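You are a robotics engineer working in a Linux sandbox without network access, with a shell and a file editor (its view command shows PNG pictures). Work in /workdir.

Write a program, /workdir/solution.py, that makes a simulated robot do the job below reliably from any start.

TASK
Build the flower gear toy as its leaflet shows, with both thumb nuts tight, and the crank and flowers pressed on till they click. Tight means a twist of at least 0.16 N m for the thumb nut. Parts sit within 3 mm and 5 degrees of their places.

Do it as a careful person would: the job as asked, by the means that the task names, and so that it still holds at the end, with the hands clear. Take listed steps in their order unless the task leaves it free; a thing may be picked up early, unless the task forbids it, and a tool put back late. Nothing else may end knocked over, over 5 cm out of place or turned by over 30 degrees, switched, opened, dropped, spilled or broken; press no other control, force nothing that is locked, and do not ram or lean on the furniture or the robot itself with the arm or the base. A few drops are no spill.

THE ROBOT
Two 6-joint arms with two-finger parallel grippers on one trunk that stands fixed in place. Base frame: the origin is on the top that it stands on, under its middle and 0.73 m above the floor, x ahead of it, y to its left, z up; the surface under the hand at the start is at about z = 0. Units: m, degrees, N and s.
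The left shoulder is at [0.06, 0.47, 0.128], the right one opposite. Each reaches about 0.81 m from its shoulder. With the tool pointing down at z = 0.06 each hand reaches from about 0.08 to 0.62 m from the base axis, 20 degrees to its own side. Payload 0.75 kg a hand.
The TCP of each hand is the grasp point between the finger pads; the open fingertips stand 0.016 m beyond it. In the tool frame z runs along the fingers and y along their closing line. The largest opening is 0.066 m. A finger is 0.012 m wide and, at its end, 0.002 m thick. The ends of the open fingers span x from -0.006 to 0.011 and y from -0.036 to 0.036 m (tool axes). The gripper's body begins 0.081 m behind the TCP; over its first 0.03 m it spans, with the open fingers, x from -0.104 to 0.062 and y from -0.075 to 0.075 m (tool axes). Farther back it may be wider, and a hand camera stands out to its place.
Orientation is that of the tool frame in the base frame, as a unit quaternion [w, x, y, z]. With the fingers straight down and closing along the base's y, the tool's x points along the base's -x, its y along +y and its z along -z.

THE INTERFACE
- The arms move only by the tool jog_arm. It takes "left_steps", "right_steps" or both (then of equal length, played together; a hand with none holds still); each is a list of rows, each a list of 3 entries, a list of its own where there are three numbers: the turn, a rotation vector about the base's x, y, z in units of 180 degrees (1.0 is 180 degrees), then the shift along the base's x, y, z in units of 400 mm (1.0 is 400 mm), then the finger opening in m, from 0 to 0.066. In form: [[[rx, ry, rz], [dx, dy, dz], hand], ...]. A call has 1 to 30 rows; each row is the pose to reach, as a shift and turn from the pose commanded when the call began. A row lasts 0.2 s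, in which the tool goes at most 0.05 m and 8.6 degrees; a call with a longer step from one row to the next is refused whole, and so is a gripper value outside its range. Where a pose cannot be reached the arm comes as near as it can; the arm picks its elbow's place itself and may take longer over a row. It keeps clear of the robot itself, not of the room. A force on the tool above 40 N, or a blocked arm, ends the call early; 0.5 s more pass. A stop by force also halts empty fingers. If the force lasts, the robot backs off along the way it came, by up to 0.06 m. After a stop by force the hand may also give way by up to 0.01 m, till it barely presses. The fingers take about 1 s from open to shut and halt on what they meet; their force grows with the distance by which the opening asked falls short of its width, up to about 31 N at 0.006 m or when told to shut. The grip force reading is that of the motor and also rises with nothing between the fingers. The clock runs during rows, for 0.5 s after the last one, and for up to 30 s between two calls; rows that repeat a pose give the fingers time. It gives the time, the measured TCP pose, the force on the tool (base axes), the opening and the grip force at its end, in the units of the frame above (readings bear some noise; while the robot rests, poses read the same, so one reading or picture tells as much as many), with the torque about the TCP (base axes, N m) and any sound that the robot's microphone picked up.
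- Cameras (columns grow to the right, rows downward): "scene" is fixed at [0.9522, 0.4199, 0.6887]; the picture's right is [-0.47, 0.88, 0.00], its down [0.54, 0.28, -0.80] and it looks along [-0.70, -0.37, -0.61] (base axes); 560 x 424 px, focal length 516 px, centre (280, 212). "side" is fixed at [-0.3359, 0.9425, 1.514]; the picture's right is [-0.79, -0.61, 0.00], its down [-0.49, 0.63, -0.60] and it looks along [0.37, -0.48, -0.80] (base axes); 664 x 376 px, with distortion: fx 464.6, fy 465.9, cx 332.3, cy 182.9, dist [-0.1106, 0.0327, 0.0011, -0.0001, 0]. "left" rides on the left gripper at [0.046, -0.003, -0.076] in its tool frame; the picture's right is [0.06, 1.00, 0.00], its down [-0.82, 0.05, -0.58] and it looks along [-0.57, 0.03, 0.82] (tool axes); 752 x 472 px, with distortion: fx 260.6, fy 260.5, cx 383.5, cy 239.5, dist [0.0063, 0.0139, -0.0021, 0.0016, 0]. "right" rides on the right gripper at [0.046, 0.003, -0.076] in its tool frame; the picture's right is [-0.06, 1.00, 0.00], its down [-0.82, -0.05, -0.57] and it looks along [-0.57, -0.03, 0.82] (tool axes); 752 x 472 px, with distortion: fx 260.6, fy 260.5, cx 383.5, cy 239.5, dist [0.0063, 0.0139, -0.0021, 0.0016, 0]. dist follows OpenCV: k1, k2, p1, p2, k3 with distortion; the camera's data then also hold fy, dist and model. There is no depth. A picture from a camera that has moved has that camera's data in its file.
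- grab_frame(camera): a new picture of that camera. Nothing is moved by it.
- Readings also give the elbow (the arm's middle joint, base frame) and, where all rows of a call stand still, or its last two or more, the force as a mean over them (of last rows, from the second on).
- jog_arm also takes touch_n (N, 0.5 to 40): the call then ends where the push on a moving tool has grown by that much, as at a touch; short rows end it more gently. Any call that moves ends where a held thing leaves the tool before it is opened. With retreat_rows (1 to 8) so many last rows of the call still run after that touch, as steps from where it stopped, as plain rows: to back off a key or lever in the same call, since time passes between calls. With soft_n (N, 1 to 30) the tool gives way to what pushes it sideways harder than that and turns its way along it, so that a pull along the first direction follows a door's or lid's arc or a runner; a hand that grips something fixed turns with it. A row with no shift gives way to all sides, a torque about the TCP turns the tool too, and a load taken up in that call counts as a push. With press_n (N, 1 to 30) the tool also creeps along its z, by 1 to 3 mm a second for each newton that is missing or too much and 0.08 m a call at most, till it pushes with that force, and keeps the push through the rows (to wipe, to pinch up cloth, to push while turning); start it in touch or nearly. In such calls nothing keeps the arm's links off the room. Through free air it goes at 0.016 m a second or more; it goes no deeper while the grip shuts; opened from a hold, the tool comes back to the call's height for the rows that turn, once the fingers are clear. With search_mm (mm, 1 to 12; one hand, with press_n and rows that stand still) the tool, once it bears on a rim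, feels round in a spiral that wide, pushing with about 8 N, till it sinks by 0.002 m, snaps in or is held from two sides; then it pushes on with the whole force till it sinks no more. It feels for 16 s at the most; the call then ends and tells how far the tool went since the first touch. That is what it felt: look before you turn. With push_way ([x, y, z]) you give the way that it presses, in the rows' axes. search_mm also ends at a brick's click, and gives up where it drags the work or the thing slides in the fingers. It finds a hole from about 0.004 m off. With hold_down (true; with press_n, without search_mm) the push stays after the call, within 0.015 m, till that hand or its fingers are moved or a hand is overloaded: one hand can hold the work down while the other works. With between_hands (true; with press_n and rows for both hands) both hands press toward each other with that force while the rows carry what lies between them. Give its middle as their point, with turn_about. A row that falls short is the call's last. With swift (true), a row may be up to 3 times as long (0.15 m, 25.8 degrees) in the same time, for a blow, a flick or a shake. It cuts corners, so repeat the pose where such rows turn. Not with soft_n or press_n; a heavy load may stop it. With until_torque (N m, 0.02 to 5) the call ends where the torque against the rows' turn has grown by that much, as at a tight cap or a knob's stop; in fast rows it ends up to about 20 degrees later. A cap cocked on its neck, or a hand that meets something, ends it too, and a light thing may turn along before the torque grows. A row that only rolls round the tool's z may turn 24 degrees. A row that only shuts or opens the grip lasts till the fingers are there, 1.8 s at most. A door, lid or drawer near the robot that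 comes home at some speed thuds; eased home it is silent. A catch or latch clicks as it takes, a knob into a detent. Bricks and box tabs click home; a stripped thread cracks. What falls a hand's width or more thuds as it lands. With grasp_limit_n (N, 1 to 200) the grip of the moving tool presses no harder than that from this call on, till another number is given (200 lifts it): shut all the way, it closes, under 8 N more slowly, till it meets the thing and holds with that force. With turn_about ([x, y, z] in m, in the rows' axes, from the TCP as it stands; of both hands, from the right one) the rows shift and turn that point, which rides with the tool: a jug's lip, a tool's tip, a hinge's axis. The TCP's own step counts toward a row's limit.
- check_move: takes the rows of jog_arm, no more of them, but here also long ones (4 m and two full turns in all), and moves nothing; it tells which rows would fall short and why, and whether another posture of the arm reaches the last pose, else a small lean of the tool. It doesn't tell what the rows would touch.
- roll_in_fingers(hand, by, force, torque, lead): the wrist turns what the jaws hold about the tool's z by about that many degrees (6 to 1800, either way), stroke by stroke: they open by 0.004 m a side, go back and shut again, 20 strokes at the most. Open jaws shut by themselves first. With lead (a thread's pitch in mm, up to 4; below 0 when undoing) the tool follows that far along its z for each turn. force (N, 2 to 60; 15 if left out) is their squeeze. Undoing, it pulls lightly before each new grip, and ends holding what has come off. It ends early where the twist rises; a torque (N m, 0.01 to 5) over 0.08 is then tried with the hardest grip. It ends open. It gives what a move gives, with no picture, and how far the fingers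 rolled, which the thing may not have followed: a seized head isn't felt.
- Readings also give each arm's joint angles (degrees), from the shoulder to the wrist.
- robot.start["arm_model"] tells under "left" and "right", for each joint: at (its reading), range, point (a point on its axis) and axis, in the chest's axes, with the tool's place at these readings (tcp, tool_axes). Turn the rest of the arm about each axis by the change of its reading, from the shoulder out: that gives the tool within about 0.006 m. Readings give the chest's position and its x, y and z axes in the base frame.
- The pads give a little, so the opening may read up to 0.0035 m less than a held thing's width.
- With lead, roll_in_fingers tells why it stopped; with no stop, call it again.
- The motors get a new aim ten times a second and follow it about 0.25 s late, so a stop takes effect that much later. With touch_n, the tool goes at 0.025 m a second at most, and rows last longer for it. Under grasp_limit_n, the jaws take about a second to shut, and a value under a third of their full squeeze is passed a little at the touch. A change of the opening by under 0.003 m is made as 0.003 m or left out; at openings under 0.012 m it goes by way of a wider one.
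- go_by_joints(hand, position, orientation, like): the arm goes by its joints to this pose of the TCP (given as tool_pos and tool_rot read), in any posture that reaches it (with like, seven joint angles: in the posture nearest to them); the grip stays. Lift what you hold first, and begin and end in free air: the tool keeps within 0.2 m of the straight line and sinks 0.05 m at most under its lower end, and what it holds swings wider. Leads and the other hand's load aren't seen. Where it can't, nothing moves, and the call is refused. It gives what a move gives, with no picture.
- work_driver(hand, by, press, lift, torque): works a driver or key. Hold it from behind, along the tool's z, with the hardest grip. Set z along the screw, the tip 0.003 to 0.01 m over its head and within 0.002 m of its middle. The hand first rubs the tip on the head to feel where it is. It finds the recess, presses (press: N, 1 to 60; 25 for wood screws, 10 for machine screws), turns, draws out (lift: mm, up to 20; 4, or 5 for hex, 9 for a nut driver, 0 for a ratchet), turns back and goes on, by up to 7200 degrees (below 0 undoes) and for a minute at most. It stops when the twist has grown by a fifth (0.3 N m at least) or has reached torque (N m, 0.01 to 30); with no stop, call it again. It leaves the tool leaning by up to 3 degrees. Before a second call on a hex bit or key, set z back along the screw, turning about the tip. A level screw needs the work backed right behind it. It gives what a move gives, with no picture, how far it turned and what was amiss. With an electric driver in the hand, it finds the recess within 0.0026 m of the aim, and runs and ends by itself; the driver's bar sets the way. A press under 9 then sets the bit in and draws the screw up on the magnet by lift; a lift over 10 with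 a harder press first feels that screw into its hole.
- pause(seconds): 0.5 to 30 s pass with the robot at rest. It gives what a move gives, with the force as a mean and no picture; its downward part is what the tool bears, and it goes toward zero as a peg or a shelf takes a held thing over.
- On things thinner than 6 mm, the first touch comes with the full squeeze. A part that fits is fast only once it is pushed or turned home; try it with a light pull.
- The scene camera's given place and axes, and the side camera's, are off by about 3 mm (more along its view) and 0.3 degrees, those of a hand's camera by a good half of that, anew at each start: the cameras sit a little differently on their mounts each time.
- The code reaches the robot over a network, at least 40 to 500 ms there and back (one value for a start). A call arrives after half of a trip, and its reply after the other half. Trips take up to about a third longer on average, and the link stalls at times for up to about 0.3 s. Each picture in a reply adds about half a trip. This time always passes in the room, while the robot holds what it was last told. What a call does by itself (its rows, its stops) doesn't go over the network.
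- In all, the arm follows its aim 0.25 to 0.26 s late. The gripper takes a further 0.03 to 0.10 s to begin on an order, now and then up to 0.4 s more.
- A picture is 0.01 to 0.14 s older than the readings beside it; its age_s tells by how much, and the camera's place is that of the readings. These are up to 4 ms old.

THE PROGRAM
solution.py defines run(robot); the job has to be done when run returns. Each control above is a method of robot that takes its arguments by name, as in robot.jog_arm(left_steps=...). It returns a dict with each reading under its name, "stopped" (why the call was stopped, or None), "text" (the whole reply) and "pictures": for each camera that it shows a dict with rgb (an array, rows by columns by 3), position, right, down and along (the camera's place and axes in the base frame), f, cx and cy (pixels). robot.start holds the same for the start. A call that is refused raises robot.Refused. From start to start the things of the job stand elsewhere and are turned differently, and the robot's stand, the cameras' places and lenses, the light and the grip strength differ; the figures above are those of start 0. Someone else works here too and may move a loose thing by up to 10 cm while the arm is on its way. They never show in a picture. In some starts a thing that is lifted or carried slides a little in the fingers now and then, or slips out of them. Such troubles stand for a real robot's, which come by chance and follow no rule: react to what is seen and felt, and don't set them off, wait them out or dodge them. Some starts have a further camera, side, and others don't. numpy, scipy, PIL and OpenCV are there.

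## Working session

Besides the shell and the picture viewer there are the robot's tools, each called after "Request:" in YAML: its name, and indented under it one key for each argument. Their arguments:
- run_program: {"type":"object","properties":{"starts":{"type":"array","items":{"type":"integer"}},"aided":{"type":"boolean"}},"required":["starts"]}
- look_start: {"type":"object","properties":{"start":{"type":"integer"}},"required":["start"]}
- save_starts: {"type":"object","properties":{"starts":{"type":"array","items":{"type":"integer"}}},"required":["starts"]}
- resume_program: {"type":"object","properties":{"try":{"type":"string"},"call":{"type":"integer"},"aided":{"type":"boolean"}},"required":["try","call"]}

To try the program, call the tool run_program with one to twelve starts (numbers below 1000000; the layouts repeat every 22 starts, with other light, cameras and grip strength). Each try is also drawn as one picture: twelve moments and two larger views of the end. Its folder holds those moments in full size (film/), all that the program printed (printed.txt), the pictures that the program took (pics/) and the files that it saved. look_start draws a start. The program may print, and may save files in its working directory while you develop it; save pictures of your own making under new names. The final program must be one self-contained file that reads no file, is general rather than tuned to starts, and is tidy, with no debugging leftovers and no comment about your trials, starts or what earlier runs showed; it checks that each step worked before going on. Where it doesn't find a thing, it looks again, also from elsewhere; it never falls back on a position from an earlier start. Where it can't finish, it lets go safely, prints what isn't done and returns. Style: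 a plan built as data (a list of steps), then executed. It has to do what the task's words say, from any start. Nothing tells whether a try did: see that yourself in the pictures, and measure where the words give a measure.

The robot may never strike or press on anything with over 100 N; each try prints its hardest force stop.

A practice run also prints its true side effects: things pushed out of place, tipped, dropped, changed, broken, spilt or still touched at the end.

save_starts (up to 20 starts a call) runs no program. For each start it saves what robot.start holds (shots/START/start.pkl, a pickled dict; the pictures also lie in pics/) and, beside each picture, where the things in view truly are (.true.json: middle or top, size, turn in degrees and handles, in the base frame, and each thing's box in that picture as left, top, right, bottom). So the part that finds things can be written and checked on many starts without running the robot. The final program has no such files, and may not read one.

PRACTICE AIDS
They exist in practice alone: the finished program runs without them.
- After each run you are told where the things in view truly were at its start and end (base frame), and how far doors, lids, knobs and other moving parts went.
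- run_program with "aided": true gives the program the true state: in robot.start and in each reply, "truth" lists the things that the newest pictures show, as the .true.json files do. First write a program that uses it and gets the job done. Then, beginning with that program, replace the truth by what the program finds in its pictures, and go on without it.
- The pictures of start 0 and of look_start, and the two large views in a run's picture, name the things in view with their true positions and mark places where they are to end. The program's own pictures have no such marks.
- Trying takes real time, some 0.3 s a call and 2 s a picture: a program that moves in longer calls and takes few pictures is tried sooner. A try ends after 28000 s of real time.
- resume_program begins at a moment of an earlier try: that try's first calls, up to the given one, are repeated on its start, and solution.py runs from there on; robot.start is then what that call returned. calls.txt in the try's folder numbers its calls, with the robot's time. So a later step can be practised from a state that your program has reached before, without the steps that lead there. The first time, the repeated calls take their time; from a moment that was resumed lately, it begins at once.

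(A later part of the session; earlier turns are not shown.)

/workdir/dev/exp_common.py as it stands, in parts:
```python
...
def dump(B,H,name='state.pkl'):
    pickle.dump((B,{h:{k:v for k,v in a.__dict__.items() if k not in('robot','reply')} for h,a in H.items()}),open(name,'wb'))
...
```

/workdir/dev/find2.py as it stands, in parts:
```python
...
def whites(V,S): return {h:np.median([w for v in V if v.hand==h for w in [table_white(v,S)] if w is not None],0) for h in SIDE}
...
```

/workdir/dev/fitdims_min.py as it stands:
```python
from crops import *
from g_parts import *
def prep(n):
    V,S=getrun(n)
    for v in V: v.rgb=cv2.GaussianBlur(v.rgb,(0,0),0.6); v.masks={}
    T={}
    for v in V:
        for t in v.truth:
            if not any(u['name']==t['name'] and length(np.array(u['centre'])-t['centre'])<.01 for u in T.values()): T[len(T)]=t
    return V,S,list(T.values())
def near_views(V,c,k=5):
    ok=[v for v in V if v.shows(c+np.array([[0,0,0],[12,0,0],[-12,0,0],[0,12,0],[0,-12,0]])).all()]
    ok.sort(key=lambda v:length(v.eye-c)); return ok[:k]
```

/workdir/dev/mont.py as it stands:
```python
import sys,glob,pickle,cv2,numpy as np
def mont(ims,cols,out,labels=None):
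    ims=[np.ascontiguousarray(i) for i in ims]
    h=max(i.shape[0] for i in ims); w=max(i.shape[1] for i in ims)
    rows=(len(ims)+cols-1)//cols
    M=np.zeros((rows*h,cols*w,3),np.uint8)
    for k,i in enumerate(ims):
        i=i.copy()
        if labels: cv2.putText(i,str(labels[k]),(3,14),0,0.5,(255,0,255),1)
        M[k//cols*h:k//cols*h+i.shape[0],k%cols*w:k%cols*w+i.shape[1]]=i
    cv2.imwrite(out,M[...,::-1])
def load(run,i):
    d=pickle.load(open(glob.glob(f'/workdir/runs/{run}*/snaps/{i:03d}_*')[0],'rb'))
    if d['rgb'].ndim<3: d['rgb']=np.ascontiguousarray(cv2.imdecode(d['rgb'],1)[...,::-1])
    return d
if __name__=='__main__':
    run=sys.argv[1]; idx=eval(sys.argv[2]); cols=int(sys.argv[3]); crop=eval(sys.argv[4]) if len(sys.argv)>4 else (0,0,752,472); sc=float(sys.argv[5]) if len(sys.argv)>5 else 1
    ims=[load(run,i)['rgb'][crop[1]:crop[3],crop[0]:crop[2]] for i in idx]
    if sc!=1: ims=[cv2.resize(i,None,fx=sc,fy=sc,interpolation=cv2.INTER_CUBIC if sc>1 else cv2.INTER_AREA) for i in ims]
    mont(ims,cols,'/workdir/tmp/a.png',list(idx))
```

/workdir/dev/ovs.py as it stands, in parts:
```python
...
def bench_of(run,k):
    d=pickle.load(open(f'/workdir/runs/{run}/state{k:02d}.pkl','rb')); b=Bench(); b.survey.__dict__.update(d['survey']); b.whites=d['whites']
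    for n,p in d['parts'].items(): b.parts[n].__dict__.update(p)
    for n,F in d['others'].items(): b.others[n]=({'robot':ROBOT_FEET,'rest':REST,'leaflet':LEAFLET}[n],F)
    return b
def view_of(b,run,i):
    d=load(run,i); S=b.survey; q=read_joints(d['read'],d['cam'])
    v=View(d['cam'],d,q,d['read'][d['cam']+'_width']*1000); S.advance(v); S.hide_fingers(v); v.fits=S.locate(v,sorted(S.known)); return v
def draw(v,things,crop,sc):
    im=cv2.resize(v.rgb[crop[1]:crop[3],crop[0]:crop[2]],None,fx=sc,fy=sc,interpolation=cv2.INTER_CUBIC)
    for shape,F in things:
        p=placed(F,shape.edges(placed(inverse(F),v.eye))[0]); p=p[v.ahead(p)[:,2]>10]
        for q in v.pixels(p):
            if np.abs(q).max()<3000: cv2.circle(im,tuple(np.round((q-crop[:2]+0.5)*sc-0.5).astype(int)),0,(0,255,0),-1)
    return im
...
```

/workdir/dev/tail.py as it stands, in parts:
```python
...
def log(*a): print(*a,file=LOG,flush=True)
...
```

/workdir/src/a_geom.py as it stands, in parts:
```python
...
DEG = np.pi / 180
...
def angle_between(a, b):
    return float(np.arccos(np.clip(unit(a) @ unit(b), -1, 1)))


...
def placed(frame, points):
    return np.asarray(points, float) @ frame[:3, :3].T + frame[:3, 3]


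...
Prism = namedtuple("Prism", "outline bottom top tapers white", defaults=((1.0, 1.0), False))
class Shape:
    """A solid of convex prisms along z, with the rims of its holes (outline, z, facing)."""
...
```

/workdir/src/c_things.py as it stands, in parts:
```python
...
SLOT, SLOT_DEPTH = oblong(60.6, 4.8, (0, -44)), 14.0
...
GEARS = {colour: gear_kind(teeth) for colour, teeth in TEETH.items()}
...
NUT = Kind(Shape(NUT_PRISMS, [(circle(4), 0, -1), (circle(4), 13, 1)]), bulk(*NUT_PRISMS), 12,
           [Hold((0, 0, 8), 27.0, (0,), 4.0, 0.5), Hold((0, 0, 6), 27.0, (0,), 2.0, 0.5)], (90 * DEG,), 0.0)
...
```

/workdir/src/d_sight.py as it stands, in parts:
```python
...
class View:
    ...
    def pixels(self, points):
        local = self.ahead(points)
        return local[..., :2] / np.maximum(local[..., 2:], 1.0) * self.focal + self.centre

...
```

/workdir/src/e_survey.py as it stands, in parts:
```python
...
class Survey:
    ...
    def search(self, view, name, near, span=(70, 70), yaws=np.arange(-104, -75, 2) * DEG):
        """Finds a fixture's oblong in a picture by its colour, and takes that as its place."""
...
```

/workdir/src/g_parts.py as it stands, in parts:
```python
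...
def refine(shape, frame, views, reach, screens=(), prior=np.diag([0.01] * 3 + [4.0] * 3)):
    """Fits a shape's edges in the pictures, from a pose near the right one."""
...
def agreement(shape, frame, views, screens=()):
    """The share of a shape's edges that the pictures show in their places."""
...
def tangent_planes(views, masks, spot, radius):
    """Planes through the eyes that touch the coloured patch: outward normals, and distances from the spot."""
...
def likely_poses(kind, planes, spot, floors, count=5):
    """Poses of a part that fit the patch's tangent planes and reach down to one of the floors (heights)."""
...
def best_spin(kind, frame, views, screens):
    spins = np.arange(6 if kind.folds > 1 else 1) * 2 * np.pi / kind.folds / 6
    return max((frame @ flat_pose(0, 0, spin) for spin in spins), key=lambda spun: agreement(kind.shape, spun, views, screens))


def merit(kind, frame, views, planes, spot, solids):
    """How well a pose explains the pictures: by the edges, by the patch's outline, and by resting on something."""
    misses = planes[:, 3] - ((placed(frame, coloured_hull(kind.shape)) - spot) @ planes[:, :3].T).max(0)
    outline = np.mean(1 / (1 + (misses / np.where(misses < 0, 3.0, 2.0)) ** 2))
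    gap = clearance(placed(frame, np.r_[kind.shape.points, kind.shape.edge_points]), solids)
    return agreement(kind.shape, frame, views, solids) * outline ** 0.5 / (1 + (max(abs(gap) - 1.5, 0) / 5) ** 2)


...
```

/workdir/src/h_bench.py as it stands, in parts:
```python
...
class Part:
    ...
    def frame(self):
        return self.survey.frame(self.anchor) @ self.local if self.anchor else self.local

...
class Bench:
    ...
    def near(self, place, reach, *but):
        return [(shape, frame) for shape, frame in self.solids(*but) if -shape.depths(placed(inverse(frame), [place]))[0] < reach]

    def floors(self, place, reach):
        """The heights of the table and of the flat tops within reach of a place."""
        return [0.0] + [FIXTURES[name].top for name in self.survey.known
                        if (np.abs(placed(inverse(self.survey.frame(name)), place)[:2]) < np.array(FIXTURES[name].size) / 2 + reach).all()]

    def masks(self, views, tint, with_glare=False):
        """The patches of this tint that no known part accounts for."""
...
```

```bash
cd /workdir/dev; cat > t1.py <<'E'
from ovs import *
ims=[]
def go(run,k,idx,name):
    b=bench_of(run,k)
    for i in idx:
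        v=view_of(b,run,i); d=load(run,i); print(run,i,v.fits,b.survey.state[b.survey.slots['base']])
        for t in d['truth'] or []:
            if name in t['name'] or 'base' in t['name']: print('   ',t['name'],t['centre'],t['yaw'],t['tilt'])
        F=b.survey.frame('base')
        ims.append(draw(v,[(Shape([Prism(SLOT,23.9,24)]),F),(GEARS['green'].shape,b.parts['green gear'].frame)],(220,60,540,320),1.35))
go('031_start50',21,(160,161,162),'sign'); go('031_start47',21,(168,170,175),'sign')
import re
L=open('/workdir/runs/031_start45/log.txt').read(); a=int(re.search(r'STEP 20.*?look (\d+)',L,re.S).group(1))
go('031_start45',20,(a+1,a+3,a+6),'crank')
mont(ims,3,'/workdir/tmp/a.png')
E
python3 t1.py
```

```text
031_start50 160 {'flower board': True} [269.92  -2.65  -1.49]
    gear toy base [0.272, -0.004, 0.027] -86.0 0
    gift sign [0.234, -0.397, 0.026] -92.0 0
031_start50 161 {'base': False} [269.92  -2.65  -1.49]
    gear toy base [0.272, -0.004, 0.027] -86.0 0
    gift sign [0.226, -0.011, 0.067] -86.0 0
031_start50 162 {'base': False} [269.92  -2.65  -1.49]
    gear toy base [0.272, -0.004, 0.027] -86.0 0
    gift sign [0.228, -0.011, 0.059] -86.0 1
031_start47 168 {'base': False} [287.32  30.17  -1.6 ]
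    gear toy base [0.287, 0.032, 0.027] -91.0 0
    gift sign [0.242, 0.034, 0.068] -92.0 0
031_start47 170 {'base': False, 'gear board': True} [287.32  30.17  -1.6 ]
    gear toy base [0.287, 0.032, 0.027] -91.0 0
    gift sign [0.244, 0.031, 0.057] -92.0 1
031_start47 175 {'base': True} [287.07  30.5   -1.6 ]
    gear toy base [0.287, 0.032, 0.027] -91.0 0
    gift sign [0.244, 0.033, 0.058] -91.0 1
031_start45 130 {'base': True, 'gear board': True} [288.22 -43.55  -1.73]
    gear toy base [0.286, -0.045, 0.027] -99.0 0
    green crank [0.315, 0.056, 0.102] 81.0 2
031_start45 132 {'base': True, 'gear board': True} [288.24 -43.6   -1.73]
    gear toy base [0.286, -0.045, 0.027] -99.0 0
    green crank [0.313, 0.054, 0.082] 78.0 1
031_start45 135 {'base': True, 'gear board': True} [288.25 -43.6   -1.73]
    gear toy base [0.286, -0.045, 0.027] -99.0 0
    green crank [0.315, 0.054, 0.086] 77.0 2
```

View /workdir/tmp/a.png

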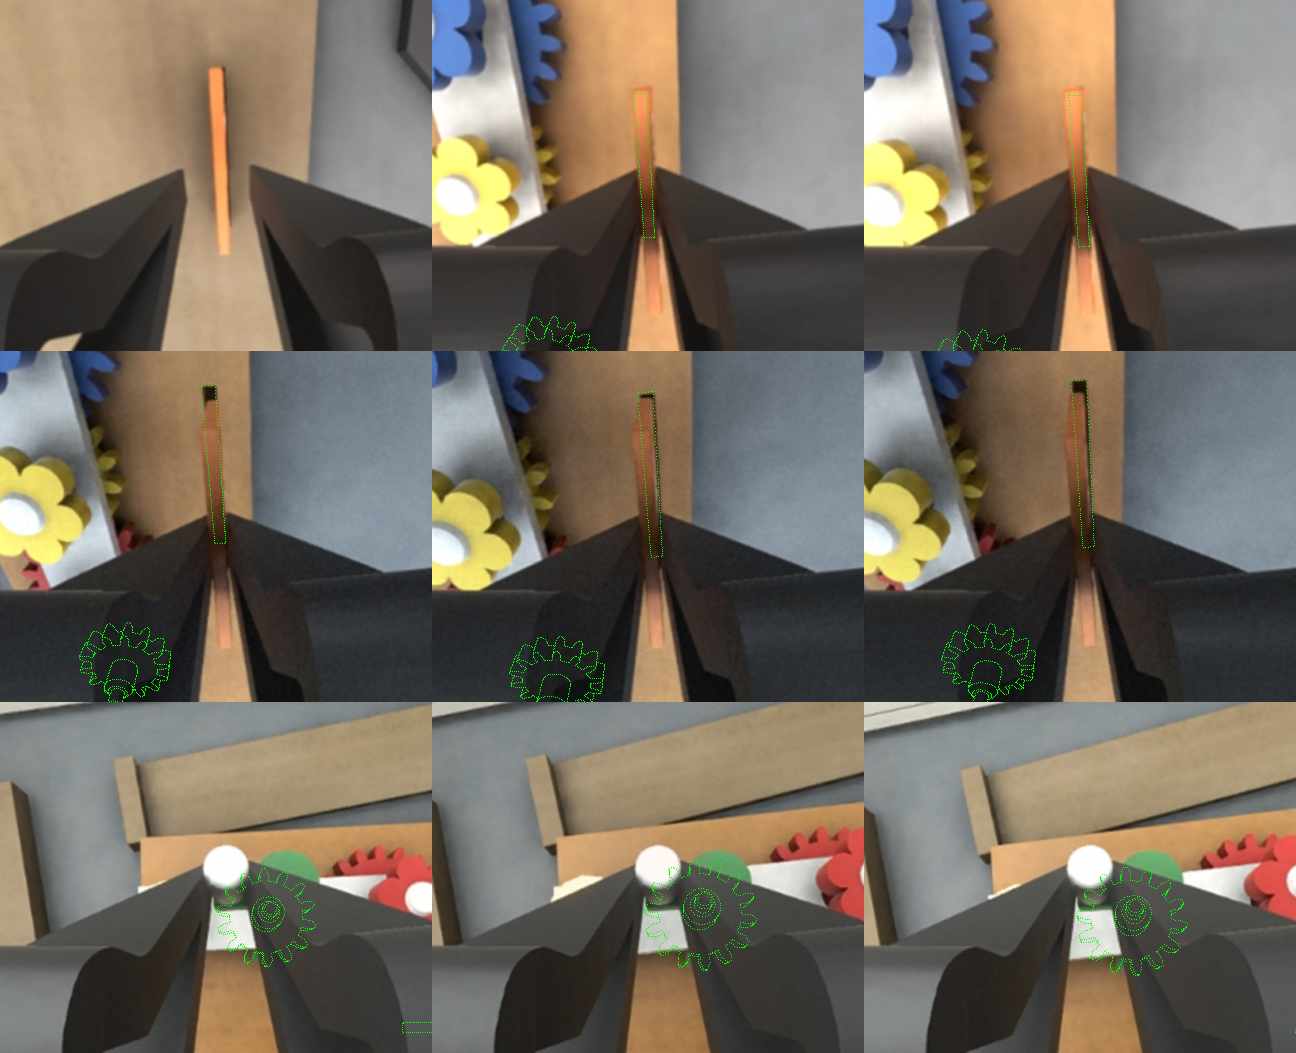

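```bash
cd /workdir; awk '/STEP 20/,/TROUBLE/' runs/031_start45/log.txt | grep 'held 0' | head -8;  grep -E 'spot' runs/031_start48/log.txt | cut -c1-130 | head -24; awk '/STEP 12/,0' runs/031_start48/log.txt | grep -v 'found strip' | head -18 | cut -c1-130; echo; awk '/STEP 10/,/STEP 11/' runs/031_start47/log.txt | cut -c1-150;  awk '/STEP 6/,/STEP 7/' runs/031_start47/log.txt | grep -v look| cut -c1-150
```

```text
  held 0.65 [-0.01  0.87 -0.38  0.49 -3.19 -3.43]
  held 0.65 [-0.1   0.02  0.09  0.11 -0.31 -0.16]
  held 0.66 [-0.04  0.03  0.07  0.06 -0.03 -0.16]
  held 0.65 [-0.05  0.04  0.08  0.   -0.1  -0.09]
  held 0.65 [ 0.    0.    0.01  0.05 -0.01 -0.07]
  held 0.65 [-0.05 -0.01  0.04  0.04 -0.13  0.01]
  held 0.64 [-0.01  0.02  0.01 -0.01  0.   -0.05]
  held 0.67 [-0.02  0.03 -0.05 -0.04 -0.2  -0.05]
spot [370. 338.  20.] 0.55 red gear (array([378.72, 351.08,  34.32]), 1)
spot [ 370. -242.   20.] 0.76 red flower (array([ 368.7 , -240.39,   27.44]), 1)
spot [386. 278.  30.] 0.55 pink gear (array([387.18, 276.43,  34.43]), 0)
spot [ 434. -294.   20.] 0.58 pink flower (array([ 433.21, -294.28,   15.07]), 67)
spot [286. 190.  20.] 0.59 green gear (array([284.27, 190.56,  34.2 ]), 0)
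spot [ 286. -442.   30.] 0.70 crank (array([ 290.09, -451.56,   25.39]), 92)
spot [422. 178.  20.] 0.61 blue gear (array([402.94, 177.02,  33.95]), 0)
spot [ 190. -414.   20.] 0.63 blue flower (array([ 188.56, -422.38,   15.3 ]), 65)
spot [278. 346.  30.] 0.60 yellow gear (array([276.75, 350.41,  34.79]), 1)
spot [ 378. -522.   10.] 0.66 yellow flower (array([ 374.73, -517.6 ,   11.2 ]), 178)
spot [ 274. -326.   30.] 0.72 left nut (array([ 274.95, -328.57,   23.63]), 2)
spot [ 246. -202.   20.] 0.29 right nut (array([ 247.92, -200.62,   10.7 ]), 8)
spot [238. 282.  30.] 0.56 green gear (array([236.82, 276.7 ,  34.43]), 0)
spot [ 250. -210.   10.] 0.24 right nut (array([ 247.77, -200.79,   11.32]), 3)
spot [ 246. -202.   10.] 0.29 right nut (array([ 247.96, -200.44,   10.37]), 5)
spot [ 246. -202.   10.] 0.24 right nut (array([ 247.75, -200.62,   14.45]), 77)
spot [ 246. -198.   10.] 0.26 right nut (array([ 248.15, -200.22,   10.08]), 4)
spot [ 246. -202.   20.] 0.25 right nut (array([ 248.23, -201.69,   13.58]), 68)
spot [ 246. -202.   10.] 0.25 right nut (array([ 248.05, -200.31,   10.16]), 4)
spot [ 250. -202.   20.] 0.29 right nut (array([ 248.14, -200.33,   10.07]), 4)
spot [ 246. -202.   10.] 0.26 right nut (array([ 247.96, -200.36,   10.35]), 4)
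spot [ 246. -202.   20.] 0.20 right nut (array([ 248.04, -201.44,   13.23]), 70)
spot [ 250. -202.   10.] 0.24 right nut (array([ 247.89, -200.34,   10.29]), 4)
spot [ 246. -202.   10.] 0.24 right nut (array([ 247.49, -200.91,   13.97]), 74)
STEP 12 start_nut ['right'] call 272 t 520.5 real 569 cpu 34
  look 87 {'base': True, 'flower': True, 'gear b': True} 3.3
  look 88 {'base': True, 'flower': True} 0.6
  look 89 {'base': True, 'flower': True} 3.4
  look 90 {'base': True, 'flower': True, 'gear b': True} 7.6
  look 91 {'base': True, 'flower': True} 2.2
  look 92 {'base': True, 'flower': True} 2.6
  look 93 {'base': True, 'flower': True} 3.3
  look 94 {'base': True, 'flower': True} 5.9
  look 95 {'base': True, 'flower': True} 4.8
  look 96 {'base': True, 'flower': True, 'gear b': True} 5.2
  look 97 {'base': True, 'flower': True} 0.8
spot [ 246. -202.   10.] 0.29 right nut (array([ 247.96, -200.44,   10.37]), 5)
  look 98 {'base': True, 'flower': True, 'gear b': True} 0.8
  look 99 {'base': True, 'gear b': True} 2.6
  look 100 {'base': True, 'gear b': True} 1.6
  look 101 {'flower': False, 'base': True, 'gear b': True} 1.1
  look 102 {'base': True, 'gear b': True} 0.8

STEP 10 fit_gear ['pink'] call 225 t 375.5 real 410 cpu 30
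  plan 5.2 1 legs, checks 29
 leg left hold 14.0 from [274.47 455.11  17.37] tilt0 yaw1 to [306.14 -54.84  24.  ] tilt0 yaw0 (27.0, 19.0)
  look 74 {'gear b': True} 4.2
  before 0.59 [-0.23 -0.08  1.   -0.57 -0.22 -0.  ]
  grasp [ 0.93 -0.02  0.04 -0.1   0.25 -0.05] width 13.0 14.0
TROUBLE fit_gear ('pink',) call 230 there is no free way to a place
  look 75 {'gear b': True} 0.5
  held 0.54 [-0.48  0.06 -0.59 -0.09 -0.13 -0.44]
  laid at 0.8949066350653752 [-9.8, 0.2, 21.1]
  look 76 {'gear b': True} 0.8
  lies 0.62 [ 0.25 -0.19  0.12 -0.34 -0.31 -0.81]
  plan 5.2 1 legs, checks 31
 leg left hold 14.0 from [274.66 454.26  18.48] tilt0 yaw-35 to [306.12 -54.8   24.  ] tilt0 yaw0 (27.0, 19.0)
  look 77 {'gear b': True} 2.7
  before 0.62 [-0.13  0.11 -0.06 -0.47  0.35 -0.01]
  grasp [ 0.91 -0.77  0.18  0.19  0.01  0.11] width 12.6 14.0
  look 78 {'base': True, 'flower': True, 'strip': True} 3.8
  held 0.59 [-0.07  0.18 -0.59 -0.37  0.16  0.02]
  look 79 {'base': True, 'flower': True, 'strip': True} 1.7
  held 0.61 [-0.02  0.   -0.1  -0.04 -0.28 -0.03]
  peck [-0. -0.] [-0.88  0.33 14.56  0.13  0.19 -0.22] [2.4, -4.8, 3.1]
  down [ 0.21  0.13  1.44 -0.23 -0.18  0.15] [4.5, -9.7, 10.6]
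  look 80 {'base': True, 'flower': True, 'strip': True} 1.7
  seated 0.63 [-0.18  0.06  1.42  0.1  -0.41  0.14]
STEP 11 fit_strip [] call 254 t 424.4 real 470 cpu 32
STEP 6 fit_gear ['red'] call 140 t 239.5 real 243 cpu 24
  plan 5.0 1 legs, checks 2
 leg left hold 14.0 from [424.83 408.39  16.04] tilt19 yaw-3 to [305.23  81.72  24.  ] tilt9 yaw-26 (27.0, 22.0)
  before 0.62 [ 1.11  0.13  1.39 -0.41 -1.53  0.06]
  grasp [ 0.77 -0.91 -0.88  0.01  0.35  0.16] width 13.0 14.0
   >> 146 jog_arm stopped in row 6 (left hand): the held thing left the tool; the commanded pose is now the measured one
TROUBLE fit_gear ('red',) call 147 the left arm was stopped: stopped in row 6 (left hand): the held thing left the tool; the commanded pose is now the
spot [426. 406.  30.] 0.60 red gear (array([441.47, 407.18,  28.38]), 21)
  plan 4.6 1 legs, checks 2
 leg left hold 14.0 from [435.45 407.35  12.48] tilt20 yaw1 to [305.09  81.75  24.  ] tilt0 yaw-17 (27.0, 22.0)
  before 0.62 [ 1.21  0.34  1.16 -0.74  0.03  0.18]
  grasp [ 0.58 -0.46 -0.13  0.07  0.21 -0.08] width 13.0 14.0
  held 0.62 [-0.3   0.11 -0.02 -0.23 -0.49 -0.51]
  held 0.61 [ 0.02  0.02 -0.02 -0.09  0.   -0.01]
  peck [-0. -0.] [-1.22  1.   11.43  0.54  0.36 -0.1 ] [-1.1, 0.1, 2.6]
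  down [-0.39  0.09  0.47 -0.04 -0.04 -0.06] [1.4, -2.5, 13.2]
  seated 0.61 [-0.19 -0.36  0.76 -0.06 -0.13  0.12]
STEP 7 fit_gear ['blue'] call 180 t 301.3 real 305 cpu 27
```

```bash
cd /workdir/dev; cat > t1.py <<'E'
from ovs import *
import re
run='031_start48'; b=bench_of(run,1); L=open(f'/workdir/runs/{run}/log.txt').read()
m=re.search(r'((?:  look \d+.*\n)+)spot \[ 246. -202.   20.\]',L); idx=[int(x) for x in re.findall(r'look (\d+)',m.group(1))][-3:]; print(idx)
ims=[]; views=[]
for i in idx:
    v=view_of(b,run,i); views.append(v); d=load(run,i)
    for t in d['truth'] or []:
        if 'nut' in t['name']: print('   ',t)
    c=v.pixels(np.array([248,-201,12.])).astype(int)
    ims.append(draw(v,[],(c[0]-50,c[1]-50,c[0]+50,c[1]+50),4))
    mk=b.masks([v],'yellow',True)[0][c[1]-50:c[1]+50,c[0]-50:c[0]+50]; ims.append(cv2.resize(np.dstack([mk*255]*3),None,fx=4,fy=4,interpolation=0))
mont(ims[0::2]+ims[1::2],3,'/workdir/tmp/a.png')
pickle.dump(views,open('/workdir/tmp/v48.pkl','wb'))
E
python3 t1.py
```

```text
[26, 27, 28]
```

View /workdir/tmp/a.png

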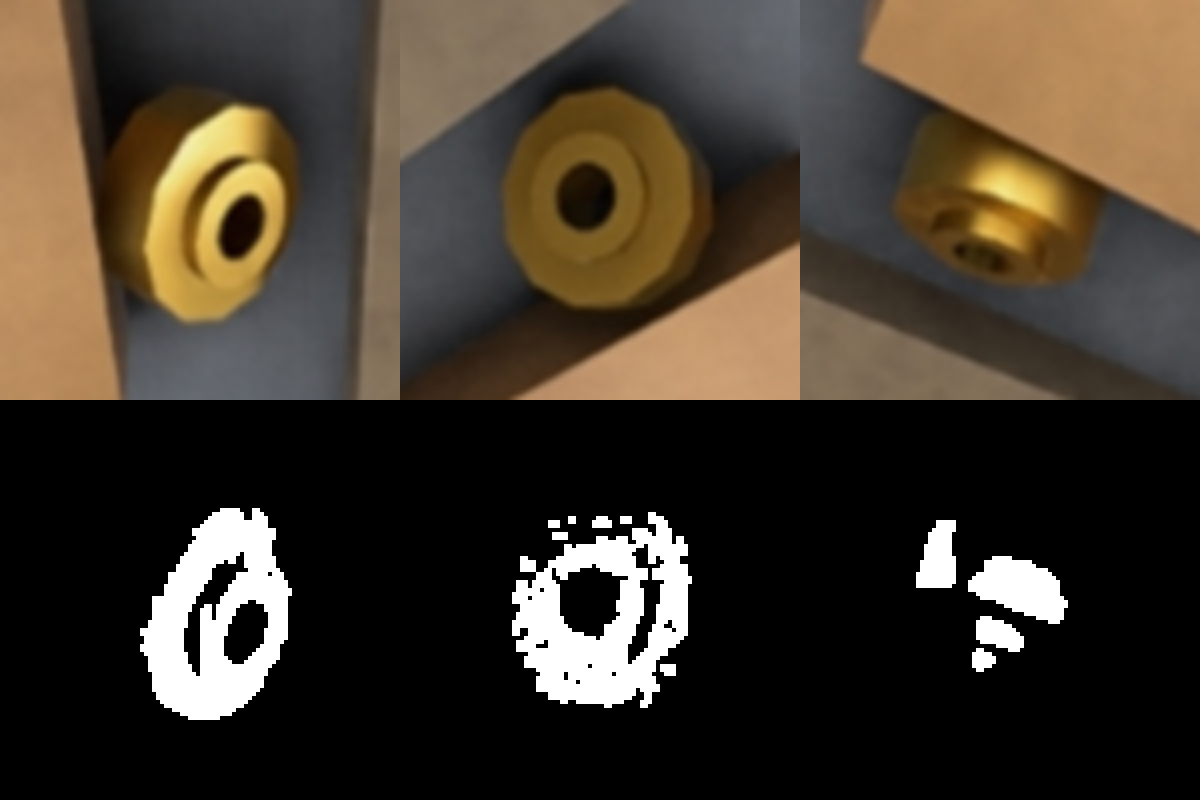

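```bash
cd /workdir/dev; cat > t1.py <<'E'
from ovs import *
import time
run='031_start48'; b=bench_of(run,1); views=pickle.load(open('/workdir/tmp/v48.pkl','rb'))
spot=np.array([246.,-202,20]); masks=b.masks(views,'yellow',True); floors=b.floors(spot,20); solids=b.near(spot,50); kind=NUT
planes=tangent_planes(views,masks,spot,kind.shape.radius)
t=time.time(); R=[]
for k,frame in enumerate(likely_poses(kind,planes,spot,floors,40)):
    f0=frame
    frame = refine(kind.shape, best_spin(kind, frame, views[:2], solids), views[:3], 7, solids)
    frame = refine(kind.shape, best_spin(kind, frame, views[:2], solids), views, 3, solids)
    R.append((round(merit(kind,frame,views,planes,spot,solids),2),round(agreement(kind.shape,frame,views,solids),2),k,round(angle_between(f0[:3,2],Z)/DEG),round(angle_between(frame[:3,2],Z)/DEG),placed(frame,kind.shape.middle),frame))
print(time.time()-t)
R.sort(key=lambda r:-r[1])
for r in R[:8]: print(r[:-1])
ims=[]
for v in views:
    c=v.pixels(np.array([248,-201,12.])).astype(int)
    ims.append(draw(v,[(NUT.shape,R[0][-1])],(c[0]-50,c[1]-50,c[0]+50,c[1]+50),4))
    h=cv2.cvtColor(np.float32(v.rgb/np.median(b.whites['right'],0)/255),cv2.COLOR_RGB2HSV)
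    for dx,dy in ((-18,0),(-10,-20),(0,22),(20,0),(45,40),(-45,30)): print(h[c[1]+dy,c[0]+dx],end=' ')
    print()
mont(ims,3,'/workdir/tmp/a.png')
E
python3 t1.py
```

```text
3.12465500831604
(np.float64(0.48), np.float64(0.65), 7, 54, 42, array([ 247.62, -199.56,   11.35]))
(np.float64(0.48), np.float64(0.65), 15, 36, 42, array([ 247.61, -199.55,   11.34]))
(np.float64(0.45), np.float64(0.61), 11, 130, 139, array([ 247.64, -201.57,   13.6 ]))
(np.float64(0.27), np.float64(0.39), 0, 0, 11, array([ 247.54, -201.04,   11.45]))
(np.float64(0.27), np.float64(0.37), 13, 95, 98, array([ 248.02, -202.09,   12.52]))
(np.float64(0.26), np.float64(0.37), 39, 26, 20, array([ 247.96, -200.65,   11.27]))
(np.float64(0.25), np.float64(0.35), 4, 76, 78, array([ 247.63, -199.63,   11.88]))
(np.float64(0.25), np.float64(0.34), 17, 48, 47, array([ 246.56, -200.12,   10.97]))
[33.14  0.85  0.32] [31.83  0.91  0.29] [39.53  0.68  0.78] [38.62  0.65  0.74] [33.54  0.37  0.53] [29.53  0.53  0.77] 
[38.24  0.8   0.42] [35.66  0.81  0.38] [38.47  0.77  0.48] [37.51  0.77  0.52] [28.41  0.48  0.8 ] [355.74   0.01   0.24] 
[33.83  0.8   0.38] [33.4   0.91  0.24] [25.08  0.14  0.23] [32.79  0.88  0.33] [158.16   0.02   0.3 ] [32.47  0.37  0.51] 
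```

```bash
cd /workdir/dev; cat find2.py | head -40; ls ../runs | tr '\n' ' '; cat t_plan.py | head -40
```

```text
from fitdims_min import *
FAM={'red':{'red hub gear':GEARS['red'],'red flower':FLOWER},'blue':{'blue hub gear':GEARS['blue'],'blue flower':FLOWER},'pink':{'pink hub gear':GEARS['pink'],'pink flower':FLOWER},
'green':{'green hub gear':GEARS['green'],'green crank':CRANK},'yellow':{'yellow hub gear':GEARS['yellow'],'yellow flower':FLOWER,'thumb nut':NUT}}
def whites(V,S): return {h:np.median([w for v in V if v.hand==h for w in [table_white(v,S)] if w is not None],0) for h in SIDE}
if __name__=='__main__':
  for n in eval(sys.argv[1]):
    V,S,T=prep(n); W=whites(V,S)
    solids=[(bulk(Prism(oblong(*FIXTURES[k].size),0 if k!='strip' else 14,FIXTURES[k].top)),S.frame(k)) for k in S.known]
    over=[v for v in V if v.tag=='over']
    for tint,kinds in FAM.items():
        t0=time.time()
        spots=coloured_spots(over,[tinted(v,tint,W[v.hand]) for v in over],(100,540),(-580,580))
        for sp in spots:
            tr=[t for t in T if t['name'] in kinds and length(np.array(t['centre'])*1000-sp)<25]
            vs=near_views(V,sp,4)
            if not tr: print(n,tint,'spot',sp,'no truth'); continue
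            if len(vs)<2: print(n,tint,sp,'few views'); continue
            t=tr[0]; c=np.array(t['centre'])*1000
            floors=[0]+[sh.high[2] for sh,F in solids if sh.depths(placed(inverse(F),[[*sp[:2],15]]))[0]>-20]
            ms=[tinted(v,tint,W[v.hand],True) for v in vs]
            res={k:recognise(K,vs,ms,sp,floors,solids) for k,K in kinds.items()}
            b=max(res,key=lambda k:res[k][0]); sc,F=res[t['name']]; K=kinds[t['name']]
            if F is None: print(n,t['name'],'none'); continue
            print(n,'%-16s'%t['name'],'OK ' if b==t['name'] else 'BAD','%3d'%t['tilt'],'%.2f'%sc,['%.2f'%r[0] for k,r in res.items() if k!=t['name']],placed(F,K.shape.middle)-c,round(angle_between(F[:3,2],Z)/DEG,1),round(wrapped(yaw_of(F)-t['yaw']*DEG,2*np.pi/K.folds)/DEG,1),'d%d'%length(vs[min(2,len(vs)-1)].eye-c),'%.1fs'%(time.time()-t0)); t0=time.time()
009_start12 009_start16 009_start18 009_start23 011_start2 011_start4 012_start2 013_start2 014_start2 014_start5 015_start2 015_start5 016_start2 017_start2 018_start2 019_start2 020_start2 021_start2 022_start2 023_start2 024_start2 025_start2 026_start2 027_start2 028_start2 029_start2 030_start2 031_start44 031_start45 031_start47 031_start48 031_start49 031_start50 from ovs import *
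import i_plan,k_job,h_bench
i_plan.log=print
def describe(T): return 'tilt%d yaw%d'%(angle_between(T[:3,2],-Z)/DEG,np.arctan2(-T[0,1],T[1,1])/DEG)
b=bench_of('027_start2',20); part=b.parts['crank']
goals=b.survey.frame('base')@pose((HOLES['green'],AXLE_LINE,HUB_TOP))@spins(24)
def plan():
    leg=Planner(b,part,goals,SIDE,4.0).first_leg()
    print(leg.hand,leg.grip.hold.width,leg.start[:3,3],describe(leg.start@leg.grip.tool),leg.end[:3,3],describe(leg.end@leg.grip.tool),leg.opening)
    print('   J',backward(leg.hand,leg.start@leg.grip.tool)/DEG,backward(leg.hand,leg.end@leg.grip.tool)/DEG)
    return leg
leg=plan(); part.leave(leg.end); print(leg.end); F=leg.end; leg=plan()
for tw in ([0.9,-1,1.6,3,1,1],[0,0,0,3,0,0],[0,0,-1,0,0,0],[0,0,0,0,0,1]):
    part.leave(nudged(F,np.array(tw)*[1,1,1,DEG,DEG,DEG])); plan()
for g in grips_of(CRANK): 
    if abs(abs(g.tool[0,1])-1)<0.01: print(g.hold.width,g.tool[:3,1],g.tool[:3,2])
```

```bash
cd /workdir/dev; cat > stats.py <<'E'
import sys,re,glob,collections,numpy as np
np.set_printoptions(precision=1,suppress=True,linewidth=200)
def nums(s): return np.array([float(x) for x in re.findall(r'-?\d+\.?\d*(?:e-?\d+)?',s)])
P=collections.defaultdict(list); S=collections.defaultdict(list); Ls=collections.defaultdict(list); H=collections.defaultdict(list); D=collections.defaultdict(list)
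for f in sorted(sum((glob.glob(f'/workdir/runs/{r}*/log.txt') for r in sys.argv[1:]),[])):
    for blk in open(f).read().split('STEP ')[1:]:
        head=blk.split('\n')[0]; k=head.split()[1]
        if k=='fit_cap': k='crank' if 'crank' in head else 'flower'
        if 'peck' in blk: P[k].append(blk.count('  peck')); Ls[k].append(blk.count(' leg '))
        for m in re.findall(r'  seated (.*)',blk): S[k].append(nums(m))
        for m in re.findall(r'  held (.*)',blk): H[k].append(nums(m))
        d=re.findall(r'  down (.*)',blk)
        if d: D[k].append((len(d),nums(d[-1])[2]))
for k in P:
    print(k,'pecks',dict(sorted(collections.Counter(P[k]).items())),'legs',dict(collections.Counter(Ls[k])))
    if D[k]: d=np.array(D[k]); print('   downs',dict(collections.Counter(d[:,0].astype(int).tolist())),'z %.1f..%.1f'%(d[:,1].min(),d[:,1].max()))
    if S[k]: s=np.array(S[k]); print('   seated agr %.2f..%.2f'%(s[:,0].min(),s[:,0].max()),'min',s[:,1:].min(0),'max',s[:,1:].max(0))
    if H[k]: s=np.array(H[k]); print('   held agr %.2f..%.2f'%(s[:,0].min(),s[:,0].max()),'min',s[:,1:].min(0),'max',s[:,1:].max(0))
E
python3 stats.py 031; grep -h 'press' ../runs/031*/log.txt | grep -E 'True|pressed' | cut -c1-100 | head -50
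```

```text
fit_axle pecks {1: 28, 2: 1, 3: 1} legs {1: 30}
   downs {1: 30} z -2.0..-0.3
   seated agr 0.30..0.61 min [-0.9 -1.  -1.3 -2.6 -0.8 -0.3] max [0.4 1.  0.1 1.9 0.6 0.3]
fit_gear pecks {1: 23, 2: 4, 3: 1, 9: 1, 11: 1} legs {1: 24, 2: 6}
   downs {1: 30} z 0.0..1.6
   seated agr 0.52..0.72 min [-0.9 -0.5  0.6 -1.4 -0.6 -0.4] max [0.4 0.9 1.6 0.2 0.8 1.2]
   held agr 0.52..0.69 min [-1.5 -0.1 -1.4 -0.4 -1.5 -2.7] max [2.  0.2 0.1 1.7 3.  3.5]
fit_strip pecks {1: 6} legs {1: 6}
   downs {1: 6} z 0.3..1.1
   seated agr 0.87..0.91 min [-0.7 -0.8  0.9 -0.2 -0.5  0. ] max [0.4 1.  1.4 0.1 0.3 0.1]
   held agr 0.83..0.90 min [-1.6 -0.1 -2.3 -0.  -0.3 -0.3] max [ 0.4  0.1 -0.   0.1  0.1  0.1]
start_nut pecks {1: 7, 3: 1, 4: 1} legs {3: 2, 1: 4, 2: 3}
   held agr 0.59..0.87 min [-2.4 -0.7 -2.8 -0.3 -0.9 -6.2] max [1.6 0.4 1.3 0.6 6.3 4.3]
flower pecks {1: 9, 2: 2, 4: 2, 5: 1, 7: 2} legs {1: 14, 3: 1, 2: 1}
   seated agr 0.38..0.79 min [-1.1 -0.8 -0.3 -0.7 -2.7 -0.9] max [ 0.7  0.7  1.3  1.  -0.1 11.2]
   held agr 0.22..0.71 min [-1.6 -0.2 -1.2 -1.6 -1.6 -3. ] max [0.3 0.2 1.4 1.7 2.  1.9]
crank pecks {1: 1, 2: 1, 3: 1, 14: 1} legs {2: 3, 1: 1}
   seated agr 0.68..0.70 min [-0.1 -1.8  0.5 -0.6 -1.3 -0.5] max [1.2 0.2 1.2 0.5 0.3 0.5]
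   held agr 0.62..0.77 min [-1.2 -0.4 -1.6 -1.2 -3.2 -3.4] max [0.6 0.9 0.7 1.5 3.2 2.9]
fit_sign pecks {2: 1, 8: 1, 15: 1, 47: 1} legs {1: 4}
   downs {1: 3, 2: 1} z -1.0..3.4
   seated agr 0.57..0.74 min [-1.7 -0.5 -1.7 -1.4 -0.5  0.2] max [0.2 0.2 0.6 1.2 1.5 0.5]
   held agr 0.39..0.71 min [-1.1 -1.1 -0.8 -1.4 -4.9 -0.7] max [1.7 0.7 0.8 1.9 1.9 1.2]
  press True [293.79 -99.18  74.  ] [0.5, 0.1, 9.8] 31.4
  pressed [-0.11 -0.56  0.47 -0.24 -0.41  0.17]
  press True [308.74  -5.88  73.84] [4.7, 9.1, 13.8] 31.4
  pressed [-1.02 -0.57  0.44 -0.1  -0.08  0.14]
  press True [300.96 -53.98  74.63] [-3.4, -3.4, 5.3] 31.4
  pressed [-0.7  -0.36  0.59 -0.22 -0.3   0.54]
  press True [ 288.09 -138.8    74.22] [0.7, 1.3, 12.8] 30.700000000000003
  pressed [ 0.81 -0.09  0.05 -0.09 -0.4  -0.  ]
  pressed [-0.46 -1.65  1.23 -0.47 -0.09 -0.17]
  press True [317.09  39.51  83.2 ] [-0.4, 0.0, 23.8] 0.0
  press True [295.41 -22.76  73.59] [1.2, 0.3, 5.4] 31.5
  pressed [-1.12 -0.44 -1.16 -0.22  0.36 -0.78]
  press True [302.97  72.77  74.27] [0.3, -1.1, 14.8] 31.5
  pressed [ 0.11  0.99  0.38  0.25  0.29 -0.15]
  press True [300.39  25.46  74.45] [2.7, 5.9, 12.2] 31.0
  pressed [-1.1   0.12  0.56 -0.14  0.19  0.08]
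  press True [290.68 -66.79  70.83] [1.2, 0.3, 11.8] 31.0
  pressed [ 0.15 -0.52 -1.35 -0.33  0.56 -0.59]
  pressed [-1.11 -1.23 -0.61 -0.35  0.36 -0.01]
  press True [304.53 118.93  83.62] [-0.2, 2.5, 18.8] 0.0
  press True [282.59 -67.65  74.37] [-1.0, -0.7, 7.4] 31.6
  pressed [-0.56 -1.27  0.33 -0.6   0.24  0.03]
  press True [284.58  26.64  72.92] [-4.7, -7.1, 9.0] 31.6
  pressed [-0.26 -1.01  0.82 -0.5   0.2   0.36]
  press True [282.49 -21.78  74.52] [-2.4, -2.4, 8.3] 31.6
  pressed [-0.26 -0.9   0.31 -0.64  0.11  0.36]
  press True [ 281.06 -108.08   74.44] [-3.1, -5.8, 7.2] 31.6
  pressed [-0.64 -0.63  0.93 -0.75  0.28  0.15]
  pressed [-0.66 -0.27  1.06 -0.33  0.14  0.18]
  press True [282.45  85.61  83.07] [-3.3, 5.9, 19.5] 0.0
  press True [286.01 -54.13  73.84] [-0.3, 1.2, 10.8] 31.6
  pressed [-1.09 -1.74  0.25 -0.59  0.32  0.28]
  press True [280.92  41.2   73.64] [5.7, 11.8, 10.3] 31.6
  pressed [-1.3  -0.76 -0.37 -0.07  0.16 -0.08]
  press True [284.24  -8.02  74.95] [0.4, 2.2, 8.7] 31.6
  pressed [-0.67 -1.43  0.32 -0.2   0.12  0.27]
  press True [287.98 -96.51  74.3 ] [0.8, 3.5, 10.8] 31.6
  pressed [-1.19 -1.22  0.57 -0.45  0.21  0.53]
  pressed [-0.73 -3.41  1.11 -0.2   0.08 -0.1 ]
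  press True [275.27  97.85  82.92] [0.5, -2.2, 20.6] 0.0
```

```bash
cd /workdir/dev; python3 - <<'E'
import glob
for f in sorted(glob.glob('/workdir/runs/031*/log.txt')):
    for blk in open(f).read().split('STEP ')[1:]:
        if blk.count('  peck')>=7 and 'sign' not in blk[:30] and 'crank' not in blk[:30]:
            print(f[-20:],'\n'.join(l[:140] for l in blk.split('\n') if 'look' not in l and 'held 0' not in l and 'press' not in l))
E
```

```text
/031_start47/log.txt 19 fit_cap ['pink flower', 'pink'] call 560 t 948.7 real 1153 cpu 48
  plan 21.1 3 legs, checks 258
 leg right hold 30.5 from [ 431.3  -158.65   16.68] tilt3 yaw81 to [ 300.47 -329.5    32.27] tilt29 yaw-30 (43.5, 35.5)
  before 0.61 [-0.09 -0.26 -0.13  0.98  0.32 -0.07]
  grasp [-0.56  0.63  0.   -0.28 -0.02 -0.01] width 31.5 30.5
  laid at -0.11697212916106992 [-3.4, -2.9, 12.3]
  lies 0.53 [ 0.84  1.62  0.26 -3.59  0.92 -0.02]
  plan 17.8 1 legs, checks 3
 leg right hold 33.4 from [ 301.27 -327.09   33.07] tilt49 yaw-30 to [296.83 -64.12  49.6 ] tilt39 yaw28 (46.4, 41.4)
  before 0.57 [-0.32  0.34  0.64 -2.87  1.63 -1.39]
  grasp [ 0.85 -0.83  1.16  0.21  0.35  0.28] width 31.5 33.4
  peck [-0. -0.] [ 0.06  0.78  6.78  0.05 -0.39  0.3 ] [-2.9, -8.8, 10.7]
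  peck [-0.  -0.3] [-0.5   0.41  6.92  0.1  -0.33  0.22] [-1.3, -4.5, 9.9]
  peck [ 0.3 -0.6] [ 0.28  0.61  6.64  0.09 -0.31  0.28] [-1.1, -1.8, 9.8]
  peck [-0.  -0.9] [ 0.05 -0.49  6.82  0.28 -0.2   0.25] [-2.7, -8.0, 9.9]
  peck [ 0.3 -0.9] [ 0.23 -1.03  6.91  0.08 -0.34  0.13] [-2.1, -8.0, 10.8]
  peck [-1.2 -0.3] [-1.35 -0.24  6.93  0.26 -0.31  0.15] [-2.4, -7.3, 10.4]
  peck [ 1.5 -0. ] [ 0.07 -0.92  0.25 -0.33  0.22 -0.09] [0.4, -4.1, 0.7]
   >> 601 jog_arm heard: snap
  seated 0.68 [-1.   -0.5  -0.27  0.17 -0.53  0.11]

/031_start50/log.txt 7 fit_gear ['blue'] call 150 t 287.7 real 283 cpu 24
  plan 4.6 1 legs, checks 2
 leg left hold 14.0 from [367.22 225.16  17.05] tilt0 yaw-35 to [290.93 -63.37  24.  ] tilt0 yaw12 (27.0, 22.0)
  before 0.62 [-0.24  0.07  0.71 -0.17  0.47 -0.15]
  grasp [ 1.14 -0.26  0.4  -0.1   0.23 -0.09] width 13.2 14.0
  peck [-0. -0.] [-0.66 -0.26 19.97 -0.44 -0.04 -0.19] [3.7, -7.4, 12.7]
  peck [ 0.3 -0. ] [ 0.69 -1.38 19.9  -0.59 -0.3  -0.25] [6.0, -12.6, 13.3]
  peck [0.3 0.3] [ 0.27 -0.34 19.95 -0.39 -0.1   0.05] [5.2, -14.1, 13.4]
  peck [0.3 0.6] [ 0.35  0.77 20.14 -0.39 -0.2   0.08] [0.9, -3.2, 9.7]
  peck [-0.6  0.6] [-0.15 -0.78 19.86 -0.73 -0.09 -0.09] [6.1, -12.8, 14.0]
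  peck [-0.6  0.9] [-0.92  1.06 20.23 -0.28 -0.28  0.09] [-6.2, 14.8, 5.6]
  peck [1.2 0.6] [ 1.25  1.07 20.01 -0.38 -0.34 -0.3 ] [5.0, -12.1, 14.6]
  peck [-1.5 -0.3] [-0.96  0.21 19.58 -0.43 -0.36 -0.01] [4.1, -9.1, 12.6]
  peck [ 1.5 -0.3] [-0.33  0.96  9.75  0.57  0.39 -0.01] [-7.8, 16.5, -1.9]
  down [-1.08  0.55  0.42 -0.27 -0.06 -0.24] [-1.4, 4.6, 0.3]
  seated 0.63 [-0.71 -0.08  0.89 -0.13 -0.12  0.94]

/031_start50/log.txt 9 fit_gear ['yellow'] call 204 t 390.0 real 434 cpu 27
  plan 4.4 1 legs, checks 12
 leg left hold 14.0 from [216.2 409.5  17.3] tilt0 yaw-21 to [288.83 -17.21  24.  ] tilt0 yaw-13 (27.0, 22.0)
  before 0.69 [-0.41  0.37  1.23 -0.92 -0.33 -0.1 ]
  grasp [ 1.35  0.54 -0.33  0.07  0.3  -0.07] width 12.8 14.0
  peck [-0. -0.] [ 0.56 -0.6  20.48 -0.45 -0.36 -0.21] [-4.8, 10.1, 7.8]
  peck [-0.3  0.3] [-0.04 -0.59 20.28 -0.36 -0.31 -0.06] [-5.7, 10.4, 9.1]
  peck [-0.3  0.6] [-0.32 -0.37 20.65 -0.83 -0.33 -0.01] [-0.4, 0.4, 11.3]
  peck [-0.   0.9] [ 0.24  0.49 20.63 -0.55 -0.26  0.07] [-2.1, 5.0, 10.0]
  peck [-0.6  0.9] [-0.33  1.07 20.6  -0.41 -0.21 -0.04] [1.0, -0.6, 13.1]
  peck [-1.2 -0. ] [-1.77  0.42 20.81 -0.33 -0.24  0.02] [-4.3, 10.9, 7.6]
  peck [1.2 0.6] [-0.29  0.59 20.74 -0.51  0.02  0.04] [0.1, 0.1, 10.9]
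  peck [1.5 0.3] [ 2.78  0.16 20.78 -0.48 -0.15  0.12] [4.1, -7.4, 14.2]
  peck [1.2 0.6] [-0.56  0.16 20.61 -0.34 -0.24 -0.02] [-4.1, 8.4, 7.5]
  peck [1.2 0.6] [ 2.18 -0.55 20.19 -0.54 -0.53 -0.2 ] [-2.2, 4.0, 10.5]
  peck [-0.6 -1.5] [-0.9   0.94 14.35  0.19  0.03  0.01] [1.4, -2.6, 3.0]
  down [-0.46 -0.28  1.01 -0.29 -0.18  0.01] [3.5, -7.8, 11.4]
  seated 0.70 [-0.33  0.1   1.2  -0.02 -0.01  0.29]

/031_start50/log.txt 17 fit_cap ['red flower', 'red'] call 476 t 922.4 real 1163 cpu 41
  plan 4.1 1 legs, checks 2
 leg right hold 30.5 from [ 337.2  -368.76   16.53] tilt1 yaw0 to [277.92  40.53  49.6 ] tilt0 yaw19 (43.5, 38.5)
  before 0.75 [-0.69  0.12  1.42  0.27  0.93 -0.4 ]
  grasp [-0.78 -3.57 -0.15  0.1   0.09  0.09] width 31.6 30.5
  peck [-0. -0.] [-0.26 -2.62  7.97  0.09 -0.27  0.28] [0.8, 0.5, 10.8]
  peck [-0. -0.] [ 0.18 -1.68  8.16 -0.02  0.   -0.08] [-0.4, -2.3, 10.6]
  peck [-0.   0.3] [ 0.17 -1.15  8.04  0.12  0.02 -0.23] [-3.8, -9.5, 7.5]
  peck [-0.   0.3] [ 0.87 -0.77  8.17  0.1  -0.03  0.08] [-0.1, -0.7, 10.2]
  peck [-0.3  0.3] [ 1.15 -0.12  7.9   0.21 -0.14 -0.13] [5.3, 10.3, 14.0]
  peck [-0.3  0.3] [ 0.15 -0.65  8.12 -0.05 -0.08 -0.01] [-0.6, -1.7, 10.7]
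  peck [-0.3  0.6] [-1.01 -0.93  1.   -0.56  0.37 -0.11] [-5.3, -13.5, 0.0]
   >> 505 jog_arm heard: snap
  seated 0.73 [ 0.01 -0.59  0.01  0.15 -1.13  2.22]
```

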